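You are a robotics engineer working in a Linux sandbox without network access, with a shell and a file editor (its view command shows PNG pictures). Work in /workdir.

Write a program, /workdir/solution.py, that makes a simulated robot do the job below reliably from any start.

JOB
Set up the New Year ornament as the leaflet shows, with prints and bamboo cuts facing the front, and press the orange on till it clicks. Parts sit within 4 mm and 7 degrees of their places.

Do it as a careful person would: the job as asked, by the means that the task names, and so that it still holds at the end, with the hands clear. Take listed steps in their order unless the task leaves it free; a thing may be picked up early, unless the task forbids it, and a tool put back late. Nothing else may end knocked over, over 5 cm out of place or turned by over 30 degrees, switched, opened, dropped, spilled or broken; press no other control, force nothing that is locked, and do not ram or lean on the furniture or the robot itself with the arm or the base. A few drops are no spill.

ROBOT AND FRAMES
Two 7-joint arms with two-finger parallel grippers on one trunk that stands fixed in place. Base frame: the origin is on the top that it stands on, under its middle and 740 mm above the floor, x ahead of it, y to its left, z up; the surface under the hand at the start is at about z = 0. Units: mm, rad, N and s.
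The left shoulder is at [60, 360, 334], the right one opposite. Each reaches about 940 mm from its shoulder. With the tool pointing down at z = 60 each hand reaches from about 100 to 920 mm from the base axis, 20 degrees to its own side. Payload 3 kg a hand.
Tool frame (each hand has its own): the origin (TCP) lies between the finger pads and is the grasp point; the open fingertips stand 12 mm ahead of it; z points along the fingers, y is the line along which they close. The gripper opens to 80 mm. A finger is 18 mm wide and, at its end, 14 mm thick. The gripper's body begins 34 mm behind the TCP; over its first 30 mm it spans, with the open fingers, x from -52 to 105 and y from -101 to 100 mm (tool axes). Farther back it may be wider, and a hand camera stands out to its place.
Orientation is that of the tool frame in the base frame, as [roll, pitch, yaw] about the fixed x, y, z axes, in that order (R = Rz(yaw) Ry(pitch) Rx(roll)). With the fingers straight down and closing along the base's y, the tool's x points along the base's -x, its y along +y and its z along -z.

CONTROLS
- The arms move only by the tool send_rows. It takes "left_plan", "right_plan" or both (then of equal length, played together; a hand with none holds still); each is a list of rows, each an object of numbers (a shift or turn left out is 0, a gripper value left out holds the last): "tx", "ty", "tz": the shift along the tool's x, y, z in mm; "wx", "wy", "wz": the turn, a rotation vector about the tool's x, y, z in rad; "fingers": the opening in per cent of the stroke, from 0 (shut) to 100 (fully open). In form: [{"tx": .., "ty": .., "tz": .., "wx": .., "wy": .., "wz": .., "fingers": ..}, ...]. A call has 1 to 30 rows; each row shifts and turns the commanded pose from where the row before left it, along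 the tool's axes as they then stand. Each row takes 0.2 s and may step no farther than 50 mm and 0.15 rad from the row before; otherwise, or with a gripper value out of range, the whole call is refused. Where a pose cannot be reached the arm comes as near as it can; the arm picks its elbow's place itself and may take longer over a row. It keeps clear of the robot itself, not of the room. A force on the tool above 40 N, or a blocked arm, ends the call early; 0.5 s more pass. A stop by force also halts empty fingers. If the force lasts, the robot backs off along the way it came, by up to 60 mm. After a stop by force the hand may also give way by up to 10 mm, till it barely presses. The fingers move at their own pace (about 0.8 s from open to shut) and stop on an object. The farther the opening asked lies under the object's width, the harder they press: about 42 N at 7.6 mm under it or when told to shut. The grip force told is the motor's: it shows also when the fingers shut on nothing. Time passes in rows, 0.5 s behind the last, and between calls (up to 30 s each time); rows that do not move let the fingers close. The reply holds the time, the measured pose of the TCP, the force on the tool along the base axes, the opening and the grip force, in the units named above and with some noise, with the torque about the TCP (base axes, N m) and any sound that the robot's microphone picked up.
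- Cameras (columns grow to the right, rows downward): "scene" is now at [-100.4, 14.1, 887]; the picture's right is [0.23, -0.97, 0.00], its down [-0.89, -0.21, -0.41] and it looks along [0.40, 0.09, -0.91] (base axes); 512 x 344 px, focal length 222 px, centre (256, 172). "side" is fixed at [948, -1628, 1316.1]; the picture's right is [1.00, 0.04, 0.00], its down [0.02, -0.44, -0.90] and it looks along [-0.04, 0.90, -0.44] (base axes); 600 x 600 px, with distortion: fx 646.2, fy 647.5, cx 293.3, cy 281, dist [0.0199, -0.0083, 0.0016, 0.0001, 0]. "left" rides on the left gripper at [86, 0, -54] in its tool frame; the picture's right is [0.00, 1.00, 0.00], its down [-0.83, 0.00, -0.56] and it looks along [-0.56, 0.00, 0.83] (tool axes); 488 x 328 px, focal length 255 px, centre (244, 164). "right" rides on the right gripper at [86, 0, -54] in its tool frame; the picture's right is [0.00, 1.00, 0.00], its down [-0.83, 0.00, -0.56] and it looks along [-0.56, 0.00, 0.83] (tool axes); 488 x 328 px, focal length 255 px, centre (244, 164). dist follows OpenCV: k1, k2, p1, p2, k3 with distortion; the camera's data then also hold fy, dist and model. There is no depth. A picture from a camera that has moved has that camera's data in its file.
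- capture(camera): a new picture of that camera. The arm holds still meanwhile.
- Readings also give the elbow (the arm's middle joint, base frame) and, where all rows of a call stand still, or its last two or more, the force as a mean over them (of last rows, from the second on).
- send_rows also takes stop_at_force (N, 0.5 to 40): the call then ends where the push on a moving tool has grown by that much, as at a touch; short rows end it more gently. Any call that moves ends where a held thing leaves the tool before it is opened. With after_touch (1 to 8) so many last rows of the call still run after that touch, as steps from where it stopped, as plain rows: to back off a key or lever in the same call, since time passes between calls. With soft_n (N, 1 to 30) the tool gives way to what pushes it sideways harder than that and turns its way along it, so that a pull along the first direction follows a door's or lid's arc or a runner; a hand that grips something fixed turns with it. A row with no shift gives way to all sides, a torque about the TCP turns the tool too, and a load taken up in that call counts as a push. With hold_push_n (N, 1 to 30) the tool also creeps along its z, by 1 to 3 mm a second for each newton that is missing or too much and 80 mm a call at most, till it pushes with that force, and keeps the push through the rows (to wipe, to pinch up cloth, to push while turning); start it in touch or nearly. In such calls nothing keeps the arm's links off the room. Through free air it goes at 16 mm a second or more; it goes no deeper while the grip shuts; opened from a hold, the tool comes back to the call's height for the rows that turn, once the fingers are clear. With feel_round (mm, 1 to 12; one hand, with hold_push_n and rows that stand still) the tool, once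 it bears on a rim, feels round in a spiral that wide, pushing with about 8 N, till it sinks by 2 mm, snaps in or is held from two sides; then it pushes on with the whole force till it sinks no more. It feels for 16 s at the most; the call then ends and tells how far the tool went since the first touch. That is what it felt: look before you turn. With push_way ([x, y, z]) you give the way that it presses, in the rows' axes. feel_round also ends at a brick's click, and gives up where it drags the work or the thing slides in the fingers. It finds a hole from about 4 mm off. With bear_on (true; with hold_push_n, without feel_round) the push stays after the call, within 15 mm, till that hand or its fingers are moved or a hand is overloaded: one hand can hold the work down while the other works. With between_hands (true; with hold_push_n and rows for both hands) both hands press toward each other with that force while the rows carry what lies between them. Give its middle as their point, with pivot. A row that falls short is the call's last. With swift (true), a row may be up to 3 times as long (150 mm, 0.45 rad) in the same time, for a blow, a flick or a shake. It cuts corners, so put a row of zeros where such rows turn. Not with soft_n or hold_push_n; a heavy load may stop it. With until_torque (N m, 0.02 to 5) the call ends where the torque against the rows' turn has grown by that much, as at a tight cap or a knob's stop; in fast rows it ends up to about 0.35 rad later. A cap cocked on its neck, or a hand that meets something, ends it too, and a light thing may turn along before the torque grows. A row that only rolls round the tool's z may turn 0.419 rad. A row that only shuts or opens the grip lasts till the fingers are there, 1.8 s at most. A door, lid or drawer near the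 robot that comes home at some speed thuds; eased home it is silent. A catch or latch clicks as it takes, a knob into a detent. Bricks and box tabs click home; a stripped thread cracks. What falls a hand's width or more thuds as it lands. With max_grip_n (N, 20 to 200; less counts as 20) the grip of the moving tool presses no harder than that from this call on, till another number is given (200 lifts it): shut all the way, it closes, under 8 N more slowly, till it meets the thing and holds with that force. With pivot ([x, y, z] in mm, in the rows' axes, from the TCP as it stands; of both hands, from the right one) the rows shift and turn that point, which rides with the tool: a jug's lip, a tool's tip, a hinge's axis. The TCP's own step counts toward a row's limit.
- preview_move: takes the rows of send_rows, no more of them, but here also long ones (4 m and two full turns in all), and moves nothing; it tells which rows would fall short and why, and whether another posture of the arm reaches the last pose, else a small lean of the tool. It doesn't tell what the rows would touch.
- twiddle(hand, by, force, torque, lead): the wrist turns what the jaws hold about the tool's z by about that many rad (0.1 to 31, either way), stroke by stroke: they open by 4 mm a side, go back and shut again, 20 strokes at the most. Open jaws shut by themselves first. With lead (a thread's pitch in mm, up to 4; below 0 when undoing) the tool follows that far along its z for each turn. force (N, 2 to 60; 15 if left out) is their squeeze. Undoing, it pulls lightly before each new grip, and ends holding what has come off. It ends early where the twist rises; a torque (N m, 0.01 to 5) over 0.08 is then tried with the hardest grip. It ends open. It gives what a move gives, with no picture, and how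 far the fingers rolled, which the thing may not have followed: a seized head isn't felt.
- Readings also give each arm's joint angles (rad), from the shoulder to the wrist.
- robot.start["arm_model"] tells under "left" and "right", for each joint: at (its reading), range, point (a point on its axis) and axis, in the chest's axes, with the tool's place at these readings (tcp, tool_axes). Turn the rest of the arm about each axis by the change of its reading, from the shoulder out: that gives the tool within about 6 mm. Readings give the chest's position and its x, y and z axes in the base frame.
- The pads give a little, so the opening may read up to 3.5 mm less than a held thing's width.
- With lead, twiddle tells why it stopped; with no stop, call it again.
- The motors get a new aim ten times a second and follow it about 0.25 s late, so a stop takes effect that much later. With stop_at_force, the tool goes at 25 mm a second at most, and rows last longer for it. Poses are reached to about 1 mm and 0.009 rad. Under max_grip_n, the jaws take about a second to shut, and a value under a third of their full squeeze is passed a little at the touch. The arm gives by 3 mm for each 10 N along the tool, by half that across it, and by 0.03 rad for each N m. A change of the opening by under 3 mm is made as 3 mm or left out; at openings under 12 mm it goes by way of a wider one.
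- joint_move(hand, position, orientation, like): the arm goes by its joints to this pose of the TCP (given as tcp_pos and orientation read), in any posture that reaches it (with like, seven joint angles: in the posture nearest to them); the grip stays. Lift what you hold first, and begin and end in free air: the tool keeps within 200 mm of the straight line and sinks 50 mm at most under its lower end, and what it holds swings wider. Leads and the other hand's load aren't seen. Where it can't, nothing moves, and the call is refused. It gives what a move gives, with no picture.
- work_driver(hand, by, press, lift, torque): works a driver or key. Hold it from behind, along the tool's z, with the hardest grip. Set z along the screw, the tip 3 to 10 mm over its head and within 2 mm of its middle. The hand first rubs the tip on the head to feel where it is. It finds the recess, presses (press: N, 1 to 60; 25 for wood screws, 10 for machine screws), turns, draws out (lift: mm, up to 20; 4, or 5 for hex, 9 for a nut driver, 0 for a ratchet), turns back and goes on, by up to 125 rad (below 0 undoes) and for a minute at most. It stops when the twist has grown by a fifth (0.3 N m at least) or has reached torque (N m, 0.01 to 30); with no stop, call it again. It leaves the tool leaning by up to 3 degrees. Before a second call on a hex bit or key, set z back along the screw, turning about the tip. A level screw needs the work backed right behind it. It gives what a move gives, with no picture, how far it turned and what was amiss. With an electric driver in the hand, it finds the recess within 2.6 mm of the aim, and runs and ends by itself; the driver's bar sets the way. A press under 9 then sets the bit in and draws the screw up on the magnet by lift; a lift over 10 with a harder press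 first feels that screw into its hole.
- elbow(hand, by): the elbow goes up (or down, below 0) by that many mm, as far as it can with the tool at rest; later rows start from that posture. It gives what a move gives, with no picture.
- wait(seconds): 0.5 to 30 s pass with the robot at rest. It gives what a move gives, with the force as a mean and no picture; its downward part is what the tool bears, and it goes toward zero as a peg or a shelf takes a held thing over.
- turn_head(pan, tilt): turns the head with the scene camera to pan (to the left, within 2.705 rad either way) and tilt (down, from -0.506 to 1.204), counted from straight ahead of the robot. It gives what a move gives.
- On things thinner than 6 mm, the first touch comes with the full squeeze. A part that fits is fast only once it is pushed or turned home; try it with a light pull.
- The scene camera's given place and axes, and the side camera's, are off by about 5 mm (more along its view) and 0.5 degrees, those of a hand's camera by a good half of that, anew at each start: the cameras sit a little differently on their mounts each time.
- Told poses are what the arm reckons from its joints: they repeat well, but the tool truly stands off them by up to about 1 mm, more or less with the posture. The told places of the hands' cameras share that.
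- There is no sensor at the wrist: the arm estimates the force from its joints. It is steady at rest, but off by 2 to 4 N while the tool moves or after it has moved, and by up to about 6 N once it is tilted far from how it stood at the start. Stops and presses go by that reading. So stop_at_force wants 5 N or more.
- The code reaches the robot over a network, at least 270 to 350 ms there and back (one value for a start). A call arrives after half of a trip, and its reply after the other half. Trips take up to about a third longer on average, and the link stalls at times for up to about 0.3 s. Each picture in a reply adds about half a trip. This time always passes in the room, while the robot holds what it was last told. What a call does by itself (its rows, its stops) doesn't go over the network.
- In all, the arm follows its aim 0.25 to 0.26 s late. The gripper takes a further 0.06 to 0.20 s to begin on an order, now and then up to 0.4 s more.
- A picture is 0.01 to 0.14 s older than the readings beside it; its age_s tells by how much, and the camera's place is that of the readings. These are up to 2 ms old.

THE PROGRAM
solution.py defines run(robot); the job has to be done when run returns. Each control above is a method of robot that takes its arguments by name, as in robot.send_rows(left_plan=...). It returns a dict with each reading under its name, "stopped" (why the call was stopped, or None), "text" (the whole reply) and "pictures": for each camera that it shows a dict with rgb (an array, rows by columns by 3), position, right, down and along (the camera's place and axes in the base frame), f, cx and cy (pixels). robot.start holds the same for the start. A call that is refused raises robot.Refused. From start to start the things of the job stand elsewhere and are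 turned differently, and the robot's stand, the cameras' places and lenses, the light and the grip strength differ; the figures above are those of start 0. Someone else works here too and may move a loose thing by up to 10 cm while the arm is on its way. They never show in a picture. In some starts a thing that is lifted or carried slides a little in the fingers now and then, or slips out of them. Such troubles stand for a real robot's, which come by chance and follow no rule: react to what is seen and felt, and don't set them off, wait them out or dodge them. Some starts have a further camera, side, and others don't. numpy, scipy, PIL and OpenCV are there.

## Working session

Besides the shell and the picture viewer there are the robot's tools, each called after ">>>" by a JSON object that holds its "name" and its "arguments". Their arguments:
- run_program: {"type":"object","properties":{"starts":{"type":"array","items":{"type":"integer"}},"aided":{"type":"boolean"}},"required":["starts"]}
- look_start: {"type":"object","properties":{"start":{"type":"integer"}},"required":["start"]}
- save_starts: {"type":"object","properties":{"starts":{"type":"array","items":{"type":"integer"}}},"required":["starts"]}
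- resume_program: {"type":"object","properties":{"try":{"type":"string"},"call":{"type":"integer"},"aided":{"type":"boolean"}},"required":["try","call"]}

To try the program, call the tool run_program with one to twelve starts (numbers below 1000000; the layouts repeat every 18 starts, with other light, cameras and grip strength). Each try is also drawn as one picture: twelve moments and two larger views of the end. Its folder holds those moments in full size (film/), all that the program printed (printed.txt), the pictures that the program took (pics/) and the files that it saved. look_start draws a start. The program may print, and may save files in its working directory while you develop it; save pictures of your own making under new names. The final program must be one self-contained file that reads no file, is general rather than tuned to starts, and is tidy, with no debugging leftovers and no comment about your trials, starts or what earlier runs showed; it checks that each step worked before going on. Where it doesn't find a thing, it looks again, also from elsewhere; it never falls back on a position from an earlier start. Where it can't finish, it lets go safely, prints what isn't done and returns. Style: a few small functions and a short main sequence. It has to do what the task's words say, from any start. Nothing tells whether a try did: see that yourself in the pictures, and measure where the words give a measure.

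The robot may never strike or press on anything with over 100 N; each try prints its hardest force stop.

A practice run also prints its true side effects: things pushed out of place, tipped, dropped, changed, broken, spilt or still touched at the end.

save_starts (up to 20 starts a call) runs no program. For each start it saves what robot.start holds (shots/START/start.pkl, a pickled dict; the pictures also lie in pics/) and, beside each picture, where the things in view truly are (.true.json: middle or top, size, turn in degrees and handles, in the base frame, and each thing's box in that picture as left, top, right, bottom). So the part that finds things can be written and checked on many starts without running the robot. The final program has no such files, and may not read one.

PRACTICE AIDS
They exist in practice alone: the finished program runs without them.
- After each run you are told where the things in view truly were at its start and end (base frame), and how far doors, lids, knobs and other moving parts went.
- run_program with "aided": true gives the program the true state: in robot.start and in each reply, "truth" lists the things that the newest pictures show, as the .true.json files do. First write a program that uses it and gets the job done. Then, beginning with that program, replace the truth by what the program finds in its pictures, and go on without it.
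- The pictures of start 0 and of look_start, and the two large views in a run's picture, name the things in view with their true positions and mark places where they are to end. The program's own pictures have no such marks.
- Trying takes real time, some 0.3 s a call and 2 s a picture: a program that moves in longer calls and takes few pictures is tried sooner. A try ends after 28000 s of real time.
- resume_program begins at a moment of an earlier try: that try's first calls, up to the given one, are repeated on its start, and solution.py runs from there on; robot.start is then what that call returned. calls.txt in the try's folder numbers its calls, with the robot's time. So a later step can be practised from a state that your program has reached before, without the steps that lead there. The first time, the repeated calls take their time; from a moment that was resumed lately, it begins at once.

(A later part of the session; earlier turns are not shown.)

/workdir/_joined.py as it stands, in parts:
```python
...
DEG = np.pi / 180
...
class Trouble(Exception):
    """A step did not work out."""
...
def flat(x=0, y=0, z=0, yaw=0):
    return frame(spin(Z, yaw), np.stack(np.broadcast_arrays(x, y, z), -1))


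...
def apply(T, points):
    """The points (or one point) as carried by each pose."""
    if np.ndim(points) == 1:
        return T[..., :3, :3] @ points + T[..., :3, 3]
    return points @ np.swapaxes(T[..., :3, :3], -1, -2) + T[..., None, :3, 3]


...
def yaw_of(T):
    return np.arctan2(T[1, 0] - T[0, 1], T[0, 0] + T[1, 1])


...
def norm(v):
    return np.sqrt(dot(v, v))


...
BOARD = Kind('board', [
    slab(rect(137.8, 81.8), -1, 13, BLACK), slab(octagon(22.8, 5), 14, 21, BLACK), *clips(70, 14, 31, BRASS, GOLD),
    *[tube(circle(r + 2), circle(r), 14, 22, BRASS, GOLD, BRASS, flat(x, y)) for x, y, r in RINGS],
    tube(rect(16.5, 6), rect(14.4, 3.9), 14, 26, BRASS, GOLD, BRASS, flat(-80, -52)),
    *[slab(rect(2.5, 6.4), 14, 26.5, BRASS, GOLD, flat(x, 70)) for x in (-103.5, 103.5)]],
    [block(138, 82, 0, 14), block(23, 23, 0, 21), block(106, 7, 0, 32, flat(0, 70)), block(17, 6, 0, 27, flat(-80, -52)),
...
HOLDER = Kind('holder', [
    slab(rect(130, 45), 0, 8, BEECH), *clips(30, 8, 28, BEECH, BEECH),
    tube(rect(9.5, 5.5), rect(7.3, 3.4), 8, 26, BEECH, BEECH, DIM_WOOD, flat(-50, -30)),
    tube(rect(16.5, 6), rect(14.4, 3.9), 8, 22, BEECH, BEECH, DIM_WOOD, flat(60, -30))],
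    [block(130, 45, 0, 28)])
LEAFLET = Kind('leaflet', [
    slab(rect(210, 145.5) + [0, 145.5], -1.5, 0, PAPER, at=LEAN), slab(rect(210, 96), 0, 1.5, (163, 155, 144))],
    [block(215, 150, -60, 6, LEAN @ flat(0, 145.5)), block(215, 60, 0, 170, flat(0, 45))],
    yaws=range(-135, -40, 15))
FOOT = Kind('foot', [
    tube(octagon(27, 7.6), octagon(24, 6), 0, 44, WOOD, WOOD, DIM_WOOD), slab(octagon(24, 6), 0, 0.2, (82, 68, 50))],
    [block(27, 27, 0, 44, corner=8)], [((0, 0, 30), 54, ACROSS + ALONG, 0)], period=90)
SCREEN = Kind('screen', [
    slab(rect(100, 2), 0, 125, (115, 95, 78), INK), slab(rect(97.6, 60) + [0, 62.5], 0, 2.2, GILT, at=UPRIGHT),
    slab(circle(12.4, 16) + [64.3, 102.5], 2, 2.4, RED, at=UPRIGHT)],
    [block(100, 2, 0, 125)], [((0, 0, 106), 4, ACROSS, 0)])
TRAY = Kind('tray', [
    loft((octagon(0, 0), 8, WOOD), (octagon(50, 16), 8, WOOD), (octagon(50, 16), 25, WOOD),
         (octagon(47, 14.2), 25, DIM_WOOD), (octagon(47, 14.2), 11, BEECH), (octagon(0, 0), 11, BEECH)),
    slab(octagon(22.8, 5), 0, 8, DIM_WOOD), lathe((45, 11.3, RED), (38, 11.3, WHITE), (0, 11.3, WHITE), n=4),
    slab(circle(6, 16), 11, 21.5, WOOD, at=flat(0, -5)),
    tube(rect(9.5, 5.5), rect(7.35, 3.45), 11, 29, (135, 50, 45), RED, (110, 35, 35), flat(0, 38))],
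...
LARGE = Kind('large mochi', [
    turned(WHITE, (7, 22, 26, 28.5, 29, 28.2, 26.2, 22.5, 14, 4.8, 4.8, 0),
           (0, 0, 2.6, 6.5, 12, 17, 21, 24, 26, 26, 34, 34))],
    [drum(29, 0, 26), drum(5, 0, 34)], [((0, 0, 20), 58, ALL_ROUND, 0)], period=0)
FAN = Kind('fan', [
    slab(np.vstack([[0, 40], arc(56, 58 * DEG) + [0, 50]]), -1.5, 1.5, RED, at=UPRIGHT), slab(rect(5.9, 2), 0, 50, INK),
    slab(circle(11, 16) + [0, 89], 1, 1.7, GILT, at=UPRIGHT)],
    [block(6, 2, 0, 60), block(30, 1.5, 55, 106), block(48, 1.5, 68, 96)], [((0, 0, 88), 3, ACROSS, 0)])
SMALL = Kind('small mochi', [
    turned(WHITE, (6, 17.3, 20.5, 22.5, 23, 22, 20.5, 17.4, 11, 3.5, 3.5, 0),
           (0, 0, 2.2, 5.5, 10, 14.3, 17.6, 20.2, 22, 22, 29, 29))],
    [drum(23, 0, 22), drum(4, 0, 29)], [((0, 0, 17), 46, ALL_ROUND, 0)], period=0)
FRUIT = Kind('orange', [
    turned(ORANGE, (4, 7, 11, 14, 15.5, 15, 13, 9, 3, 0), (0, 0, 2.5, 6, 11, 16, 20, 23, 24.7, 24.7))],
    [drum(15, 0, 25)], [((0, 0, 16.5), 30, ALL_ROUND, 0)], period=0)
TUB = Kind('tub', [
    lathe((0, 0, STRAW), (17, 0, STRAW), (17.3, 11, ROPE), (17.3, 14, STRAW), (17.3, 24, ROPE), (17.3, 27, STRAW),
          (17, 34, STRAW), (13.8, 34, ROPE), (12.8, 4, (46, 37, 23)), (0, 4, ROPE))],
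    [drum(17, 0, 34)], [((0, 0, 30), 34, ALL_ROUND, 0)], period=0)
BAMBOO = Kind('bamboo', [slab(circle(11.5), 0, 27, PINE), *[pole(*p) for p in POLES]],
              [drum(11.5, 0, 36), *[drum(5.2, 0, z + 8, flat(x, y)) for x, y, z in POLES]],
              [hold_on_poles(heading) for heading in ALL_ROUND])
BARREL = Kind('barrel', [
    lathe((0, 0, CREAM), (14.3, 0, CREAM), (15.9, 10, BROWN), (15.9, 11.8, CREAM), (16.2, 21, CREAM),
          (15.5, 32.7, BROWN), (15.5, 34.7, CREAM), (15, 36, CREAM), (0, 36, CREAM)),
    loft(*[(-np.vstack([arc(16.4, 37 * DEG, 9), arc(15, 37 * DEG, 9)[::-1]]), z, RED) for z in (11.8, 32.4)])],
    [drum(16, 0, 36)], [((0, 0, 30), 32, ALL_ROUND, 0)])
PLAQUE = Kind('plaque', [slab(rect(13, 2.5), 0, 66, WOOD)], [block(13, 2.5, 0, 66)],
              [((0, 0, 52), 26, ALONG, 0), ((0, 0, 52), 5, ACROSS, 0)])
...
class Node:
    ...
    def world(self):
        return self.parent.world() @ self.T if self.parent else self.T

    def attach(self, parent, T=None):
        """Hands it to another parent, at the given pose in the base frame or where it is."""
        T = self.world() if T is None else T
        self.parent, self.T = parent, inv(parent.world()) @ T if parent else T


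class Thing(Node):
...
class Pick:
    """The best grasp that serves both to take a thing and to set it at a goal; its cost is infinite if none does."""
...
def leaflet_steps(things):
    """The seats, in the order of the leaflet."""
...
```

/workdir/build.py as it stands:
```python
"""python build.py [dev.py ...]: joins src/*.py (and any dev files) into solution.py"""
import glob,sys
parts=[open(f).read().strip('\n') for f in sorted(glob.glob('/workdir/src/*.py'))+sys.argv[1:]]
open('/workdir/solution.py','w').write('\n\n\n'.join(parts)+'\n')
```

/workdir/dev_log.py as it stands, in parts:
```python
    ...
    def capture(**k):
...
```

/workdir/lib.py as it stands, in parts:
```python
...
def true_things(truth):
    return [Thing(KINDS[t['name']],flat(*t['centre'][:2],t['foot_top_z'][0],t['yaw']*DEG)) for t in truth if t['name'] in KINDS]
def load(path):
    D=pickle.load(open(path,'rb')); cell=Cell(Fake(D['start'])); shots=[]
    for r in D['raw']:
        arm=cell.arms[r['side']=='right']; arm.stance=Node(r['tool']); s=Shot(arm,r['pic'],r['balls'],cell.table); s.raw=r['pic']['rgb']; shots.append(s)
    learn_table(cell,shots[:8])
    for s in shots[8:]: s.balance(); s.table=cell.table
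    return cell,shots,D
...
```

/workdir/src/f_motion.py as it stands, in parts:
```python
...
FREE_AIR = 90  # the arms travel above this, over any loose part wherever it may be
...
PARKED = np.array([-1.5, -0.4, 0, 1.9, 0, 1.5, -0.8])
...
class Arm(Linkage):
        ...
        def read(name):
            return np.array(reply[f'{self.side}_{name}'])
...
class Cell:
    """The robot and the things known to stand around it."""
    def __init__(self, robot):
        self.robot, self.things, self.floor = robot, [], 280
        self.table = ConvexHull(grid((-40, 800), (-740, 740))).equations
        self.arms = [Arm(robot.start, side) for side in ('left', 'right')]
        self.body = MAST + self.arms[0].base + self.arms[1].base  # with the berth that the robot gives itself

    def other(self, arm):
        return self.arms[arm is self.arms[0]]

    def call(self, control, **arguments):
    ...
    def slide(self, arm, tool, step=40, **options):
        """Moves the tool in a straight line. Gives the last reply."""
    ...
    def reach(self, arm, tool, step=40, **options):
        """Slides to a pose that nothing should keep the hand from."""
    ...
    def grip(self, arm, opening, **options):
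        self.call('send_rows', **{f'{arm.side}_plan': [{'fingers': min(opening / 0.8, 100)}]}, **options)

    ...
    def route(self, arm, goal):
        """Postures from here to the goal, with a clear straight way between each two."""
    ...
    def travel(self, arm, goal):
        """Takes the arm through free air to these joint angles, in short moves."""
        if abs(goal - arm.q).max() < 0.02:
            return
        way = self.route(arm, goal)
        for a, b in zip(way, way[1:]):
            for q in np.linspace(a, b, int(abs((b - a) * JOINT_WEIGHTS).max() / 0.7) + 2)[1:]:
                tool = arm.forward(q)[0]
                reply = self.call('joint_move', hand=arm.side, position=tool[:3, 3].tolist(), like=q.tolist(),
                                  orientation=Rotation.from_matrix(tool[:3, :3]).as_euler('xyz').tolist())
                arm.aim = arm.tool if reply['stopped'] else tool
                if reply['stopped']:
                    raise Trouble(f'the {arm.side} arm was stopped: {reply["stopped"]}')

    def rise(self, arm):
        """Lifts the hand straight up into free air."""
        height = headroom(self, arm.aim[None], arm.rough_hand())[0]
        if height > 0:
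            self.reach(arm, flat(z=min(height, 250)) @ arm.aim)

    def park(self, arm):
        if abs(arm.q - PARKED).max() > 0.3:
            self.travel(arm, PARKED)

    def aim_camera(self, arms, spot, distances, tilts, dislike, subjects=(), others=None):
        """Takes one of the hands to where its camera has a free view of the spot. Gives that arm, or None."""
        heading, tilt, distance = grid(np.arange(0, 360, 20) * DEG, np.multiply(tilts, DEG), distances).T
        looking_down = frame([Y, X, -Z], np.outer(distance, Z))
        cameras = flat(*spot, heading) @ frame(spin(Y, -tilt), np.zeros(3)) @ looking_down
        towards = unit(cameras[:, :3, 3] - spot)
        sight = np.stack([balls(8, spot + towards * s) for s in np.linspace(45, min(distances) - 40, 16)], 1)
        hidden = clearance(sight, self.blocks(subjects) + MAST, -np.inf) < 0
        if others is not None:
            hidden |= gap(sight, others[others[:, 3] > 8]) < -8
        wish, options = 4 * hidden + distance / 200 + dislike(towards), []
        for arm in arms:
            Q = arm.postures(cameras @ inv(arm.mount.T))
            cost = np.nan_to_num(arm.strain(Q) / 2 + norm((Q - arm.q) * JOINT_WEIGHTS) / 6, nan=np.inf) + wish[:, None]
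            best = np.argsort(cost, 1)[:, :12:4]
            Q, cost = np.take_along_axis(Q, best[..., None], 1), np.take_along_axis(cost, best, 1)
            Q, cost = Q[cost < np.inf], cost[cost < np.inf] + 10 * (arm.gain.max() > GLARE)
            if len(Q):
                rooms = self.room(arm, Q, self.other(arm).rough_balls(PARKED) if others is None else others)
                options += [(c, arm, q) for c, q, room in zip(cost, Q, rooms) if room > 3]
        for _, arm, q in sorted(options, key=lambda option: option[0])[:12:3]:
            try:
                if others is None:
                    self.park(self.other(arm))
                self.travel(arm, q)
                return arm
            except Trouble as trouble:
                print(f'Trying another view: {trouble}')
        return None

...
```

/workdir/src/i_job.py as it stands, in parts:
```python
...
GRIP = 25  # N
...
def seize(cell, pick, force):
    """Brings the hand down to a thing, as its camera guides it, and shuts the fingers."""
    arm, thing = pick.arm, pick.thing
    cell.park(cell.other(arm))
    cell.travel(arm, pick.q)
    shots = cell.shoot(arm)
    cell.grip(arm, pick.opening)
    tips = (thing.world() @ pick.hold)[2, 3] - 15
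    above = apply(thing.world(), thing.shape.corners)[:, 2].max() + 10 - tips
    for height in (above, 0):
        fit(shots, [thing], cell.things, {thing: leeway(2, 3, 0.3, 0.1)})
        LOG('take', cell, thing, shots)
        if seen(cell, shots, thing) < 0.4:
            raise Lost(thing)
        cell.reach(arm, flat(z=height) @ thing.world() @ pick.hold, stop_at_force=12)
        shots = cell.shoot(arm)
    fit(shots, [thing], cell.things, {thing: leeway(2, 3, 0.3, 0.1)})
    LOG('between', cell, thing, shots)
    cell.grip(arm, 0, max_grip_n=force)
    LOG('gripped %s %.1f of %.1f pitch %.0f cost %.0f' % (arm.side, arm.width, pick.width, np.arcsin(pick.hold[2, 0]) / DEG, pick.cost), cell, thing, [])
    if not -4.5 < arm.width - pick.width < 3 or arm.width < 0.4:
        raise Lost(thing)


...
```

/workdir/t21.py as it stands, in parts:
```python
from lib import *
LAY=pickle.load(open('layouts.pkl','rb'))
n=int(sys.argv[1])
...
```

View /workdir/pics/show.png

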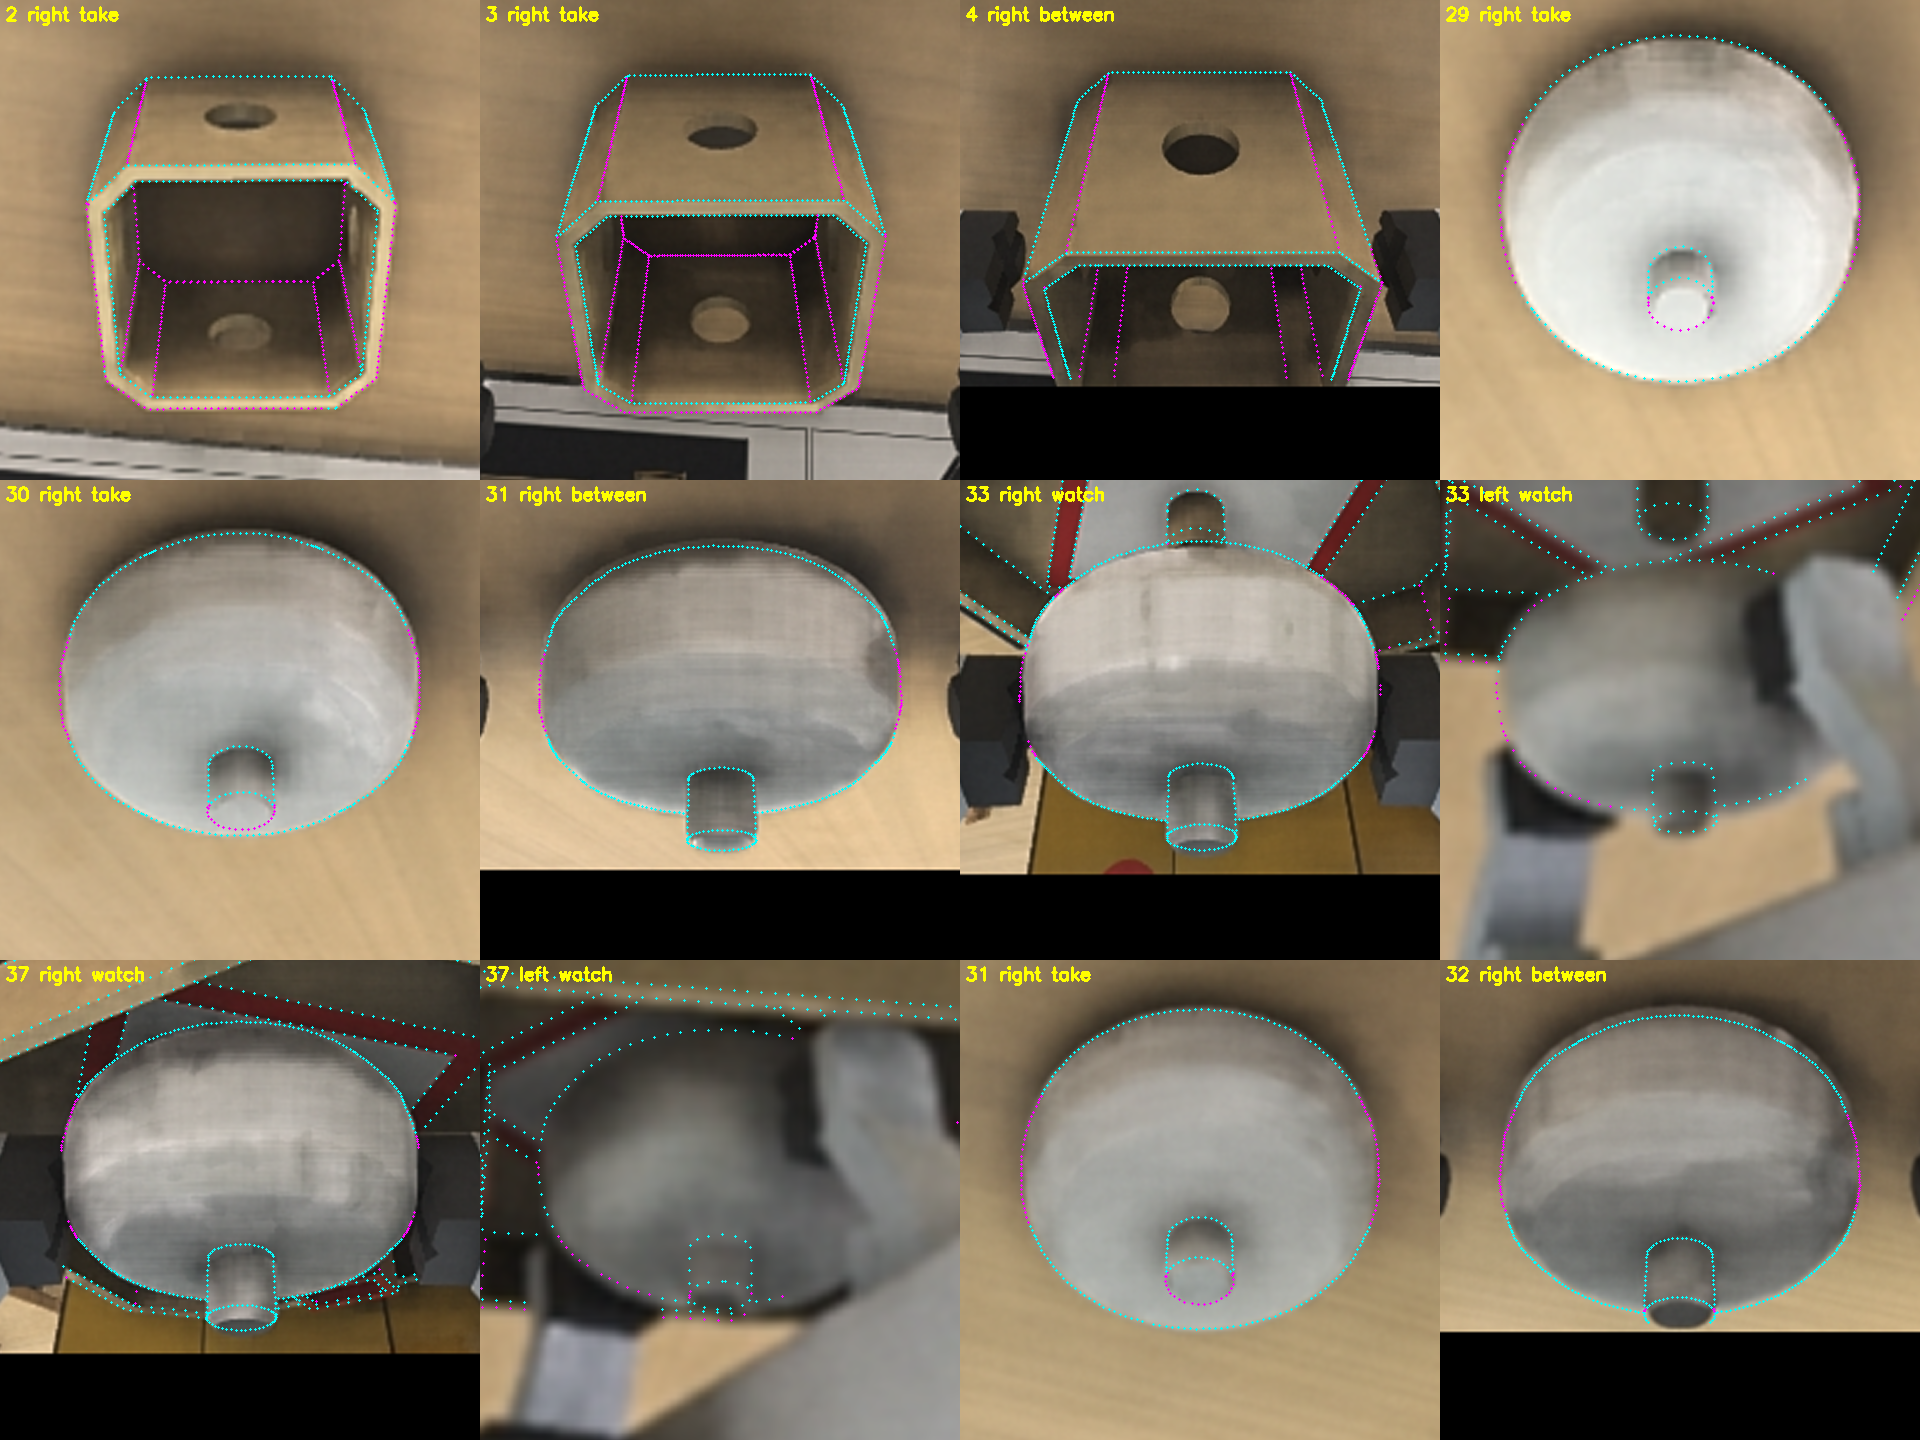

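```bash
cd /workdir && python - <<'EOF'
s=open('src/f_motion.py').read()
s=s.replace("""    def aim_camera(""","""    def make_way(self, arm):
        \"\"\"Parks the other arm. If this one came later, it leaves first.\"\"\"
        if self.newest is arm and abs(self.other(arm).q - PARKED).max() > 0.3:
            self.park(arm)
        self.park(self.other(arm))

    def aim_camera(""")
s=s.replace("""                if others is None:
                    self.park(self.other(arm))""","""                if others is None:
                    self.make_way(arm)""")
s=s.replace("""        way = self.route(arm, goal)
""","""        way, self.newest = self.route(arm, goal), arm
""")
s=s.replace("self.robot, self.things, self.floor = robot, [], 280","self.robot, self.things, self.floor, self.newest = robot, [], 280, None")
open('src/f_motion.py','w').write(s)
s=open('src/i_job.py').read()
s=s.replace("cell.park(cell.other(arm))","cell.make_way(arm)")
open('src/i_job.py','w').write(s)
import pickle
L=pickle.load(open('layouts.pkl','rb'))
lay={n:[(t['name'],t['centre'][0],t['centre'][1],t['foot_top_z'][0],t['yaw']) for t in L[n]] for n in L}
open('dev_slip.py','w').write('LAY=%r\n'%lay+'''
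import traceback
def LOG(*a): pass
KINDS={'lacquer board':BOARD,'offering stand foot':FOOT,'offering tray':TRAY,'large mochi':LARGE,'small mochi':SMALL,'straw tub':TUB,'bamboo bundle':BAMBOO,'sake barrel':BARREL,'gold screen':SCREEN,'red fan':FAN,'greeting plaque':PLAQUE,'toy orange':FRUIT,'leaflet':LEAFLET,'ornament holder':HOLDER}
log=open('log.txt','w')
def P(*a): print(*a,file=log,flush=True)
def truth(robot,arm,thing,cams=None):
    for cam in cams or (arm.side,'scene','side'):
        try: L=[t for t in robot.capture(camera=cam).get('truth') or [] if KINDS.get(t['name']) is thing.kind]
        except robot.Refused: continue
        c=apply(thing.world(),thing.shape.middle)
        L=[t for t in L if not any(o is not thing and o.kind is thing.kind and norm((o.world()[:3,3]-t['centre'])[:2])<6 for o in ALL)]
        if L:
            t=min(L,key=lambda t:norm(c-t['centre'])); return t,np.array(t['centre'])-c
    return None,None
def run(robot):
    global ALL
    seen=[(t['name'],*t['centre'][:2]) for t in robot.start['truth']]
    n=max(LAY,key=lambda n:sum(t[:3] in seen for t in LAY[n]))
    cell=Cell(robot); ALL=cell.things=[Thing(KINDS[name],flat(x,y,z,yaw*DEG)) for name,x,y,z,yaw in LAY[n] if name in KINDS]
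    for arm in cell.arms:
        cell.grip(arm, 80); cell.reach(arm, flat(z=max(0, 380 - arm.aim[2, 3])) @ arm.aim)
    for arm in cell.arms: cell.park(arm)
    cell.floor=FREE_AIR
    for seat in leaflet_steps(cell.things):
        thing=seat.thing; phase='plan'; arm=None
        try:
            pick=Pick(cell,thing,thing.world())
            if pick.cost==np.inf: continue
            arm=pick.arm; phase='go'; cell.make_way(arm); cell.travel(arm,pick.q); cell.grip(arm,pick.opening)
            t,d=truth(robot,arm,thing)
            if t and norm(d[:2])>4:
                P(thing.name,'MOVED',d.round(),t['yaw']-round(yaw_of(thing.world())/DEG),t['tilt']); thing.T=flat(*t['centre'][:2],t['foot_top_z'][0],t['yaw']*DEG)
                pick=Pick(cell,thing,thing.world())
                if pick.cost==np.inf: continue
                arm=pick.arm; cell.make_way(arm); cell.travel(arm,pick.q); cell.grip(arm,pick.opening)
            home=thing.world(); phase='down'; cell.reach(arm,flat(z=30)@home@pick.hold); cell.reach(arm,home@pick.hold,stop_at_force=12)
            t,d=truth(robot,arm,thing,[arm.side])
            if t and norm(d[:2])>4: P(thing.name,'MOVED LATE',d.round())
            cell.grip(arm,0,max_grip_n=GRIP)
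            if not -4.5<arm.width-pick.width<3 or arm.width<.4: raise Trouble('width %.1f'%arm.width)
            arm.slip.T,arm.load=np.eye(4),thing; thing.attach(arm.slip)
            phase='lift'; cell.reach(arm,flat(z=22)@arm.aim,step=6); phase='rise'; cell.rise(arm); q=arm.q
            phase='carry'; cell.travel(arm,PARKED+[.6,0,0,0,0,0,0]); phase='back'; cell.travel(arm,q)
            t,d=truth(robot,arm,thing,[arm.side])
            if t and (norm(d)>2.2 or t['tilt']>2): P(thing.name,'slid',d.round(),'tilt',t['tilt'])
            phase='lower'; cell.reach(arm,flat(z=25)@home@pick.hold); cell.slide(arm,flat(z=1)@home@pick.hold,step=4,stop_at_force=7)
            thing.attach(None,home)
        except Trouble as e:
            if arm is None: continue
            z=arm.tool[2,3]; cell.call('wait',seconds=2); t,d=truth(robot,arm,thing)
            P(thing.name,'TROUBLE in',phase,str(e)[:110],'| z %.0f w %.1f'%(z,arm.width),t and (d.round(),t['centre'],'tilt',t['tilt']))
            thing.attach(None,flat(*t['centre'][:2]) if t else flat(-500))
        try:
            arm.load=None; cell.grip(arm,pick.opening); cell.rise(arm)
        except Trouble as e: P('after',e)
    P('end')
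''')
EOF
python build.py dev_slip.py && python -c "import solution" && rm -f log.txt
```

```text
(no output)
```

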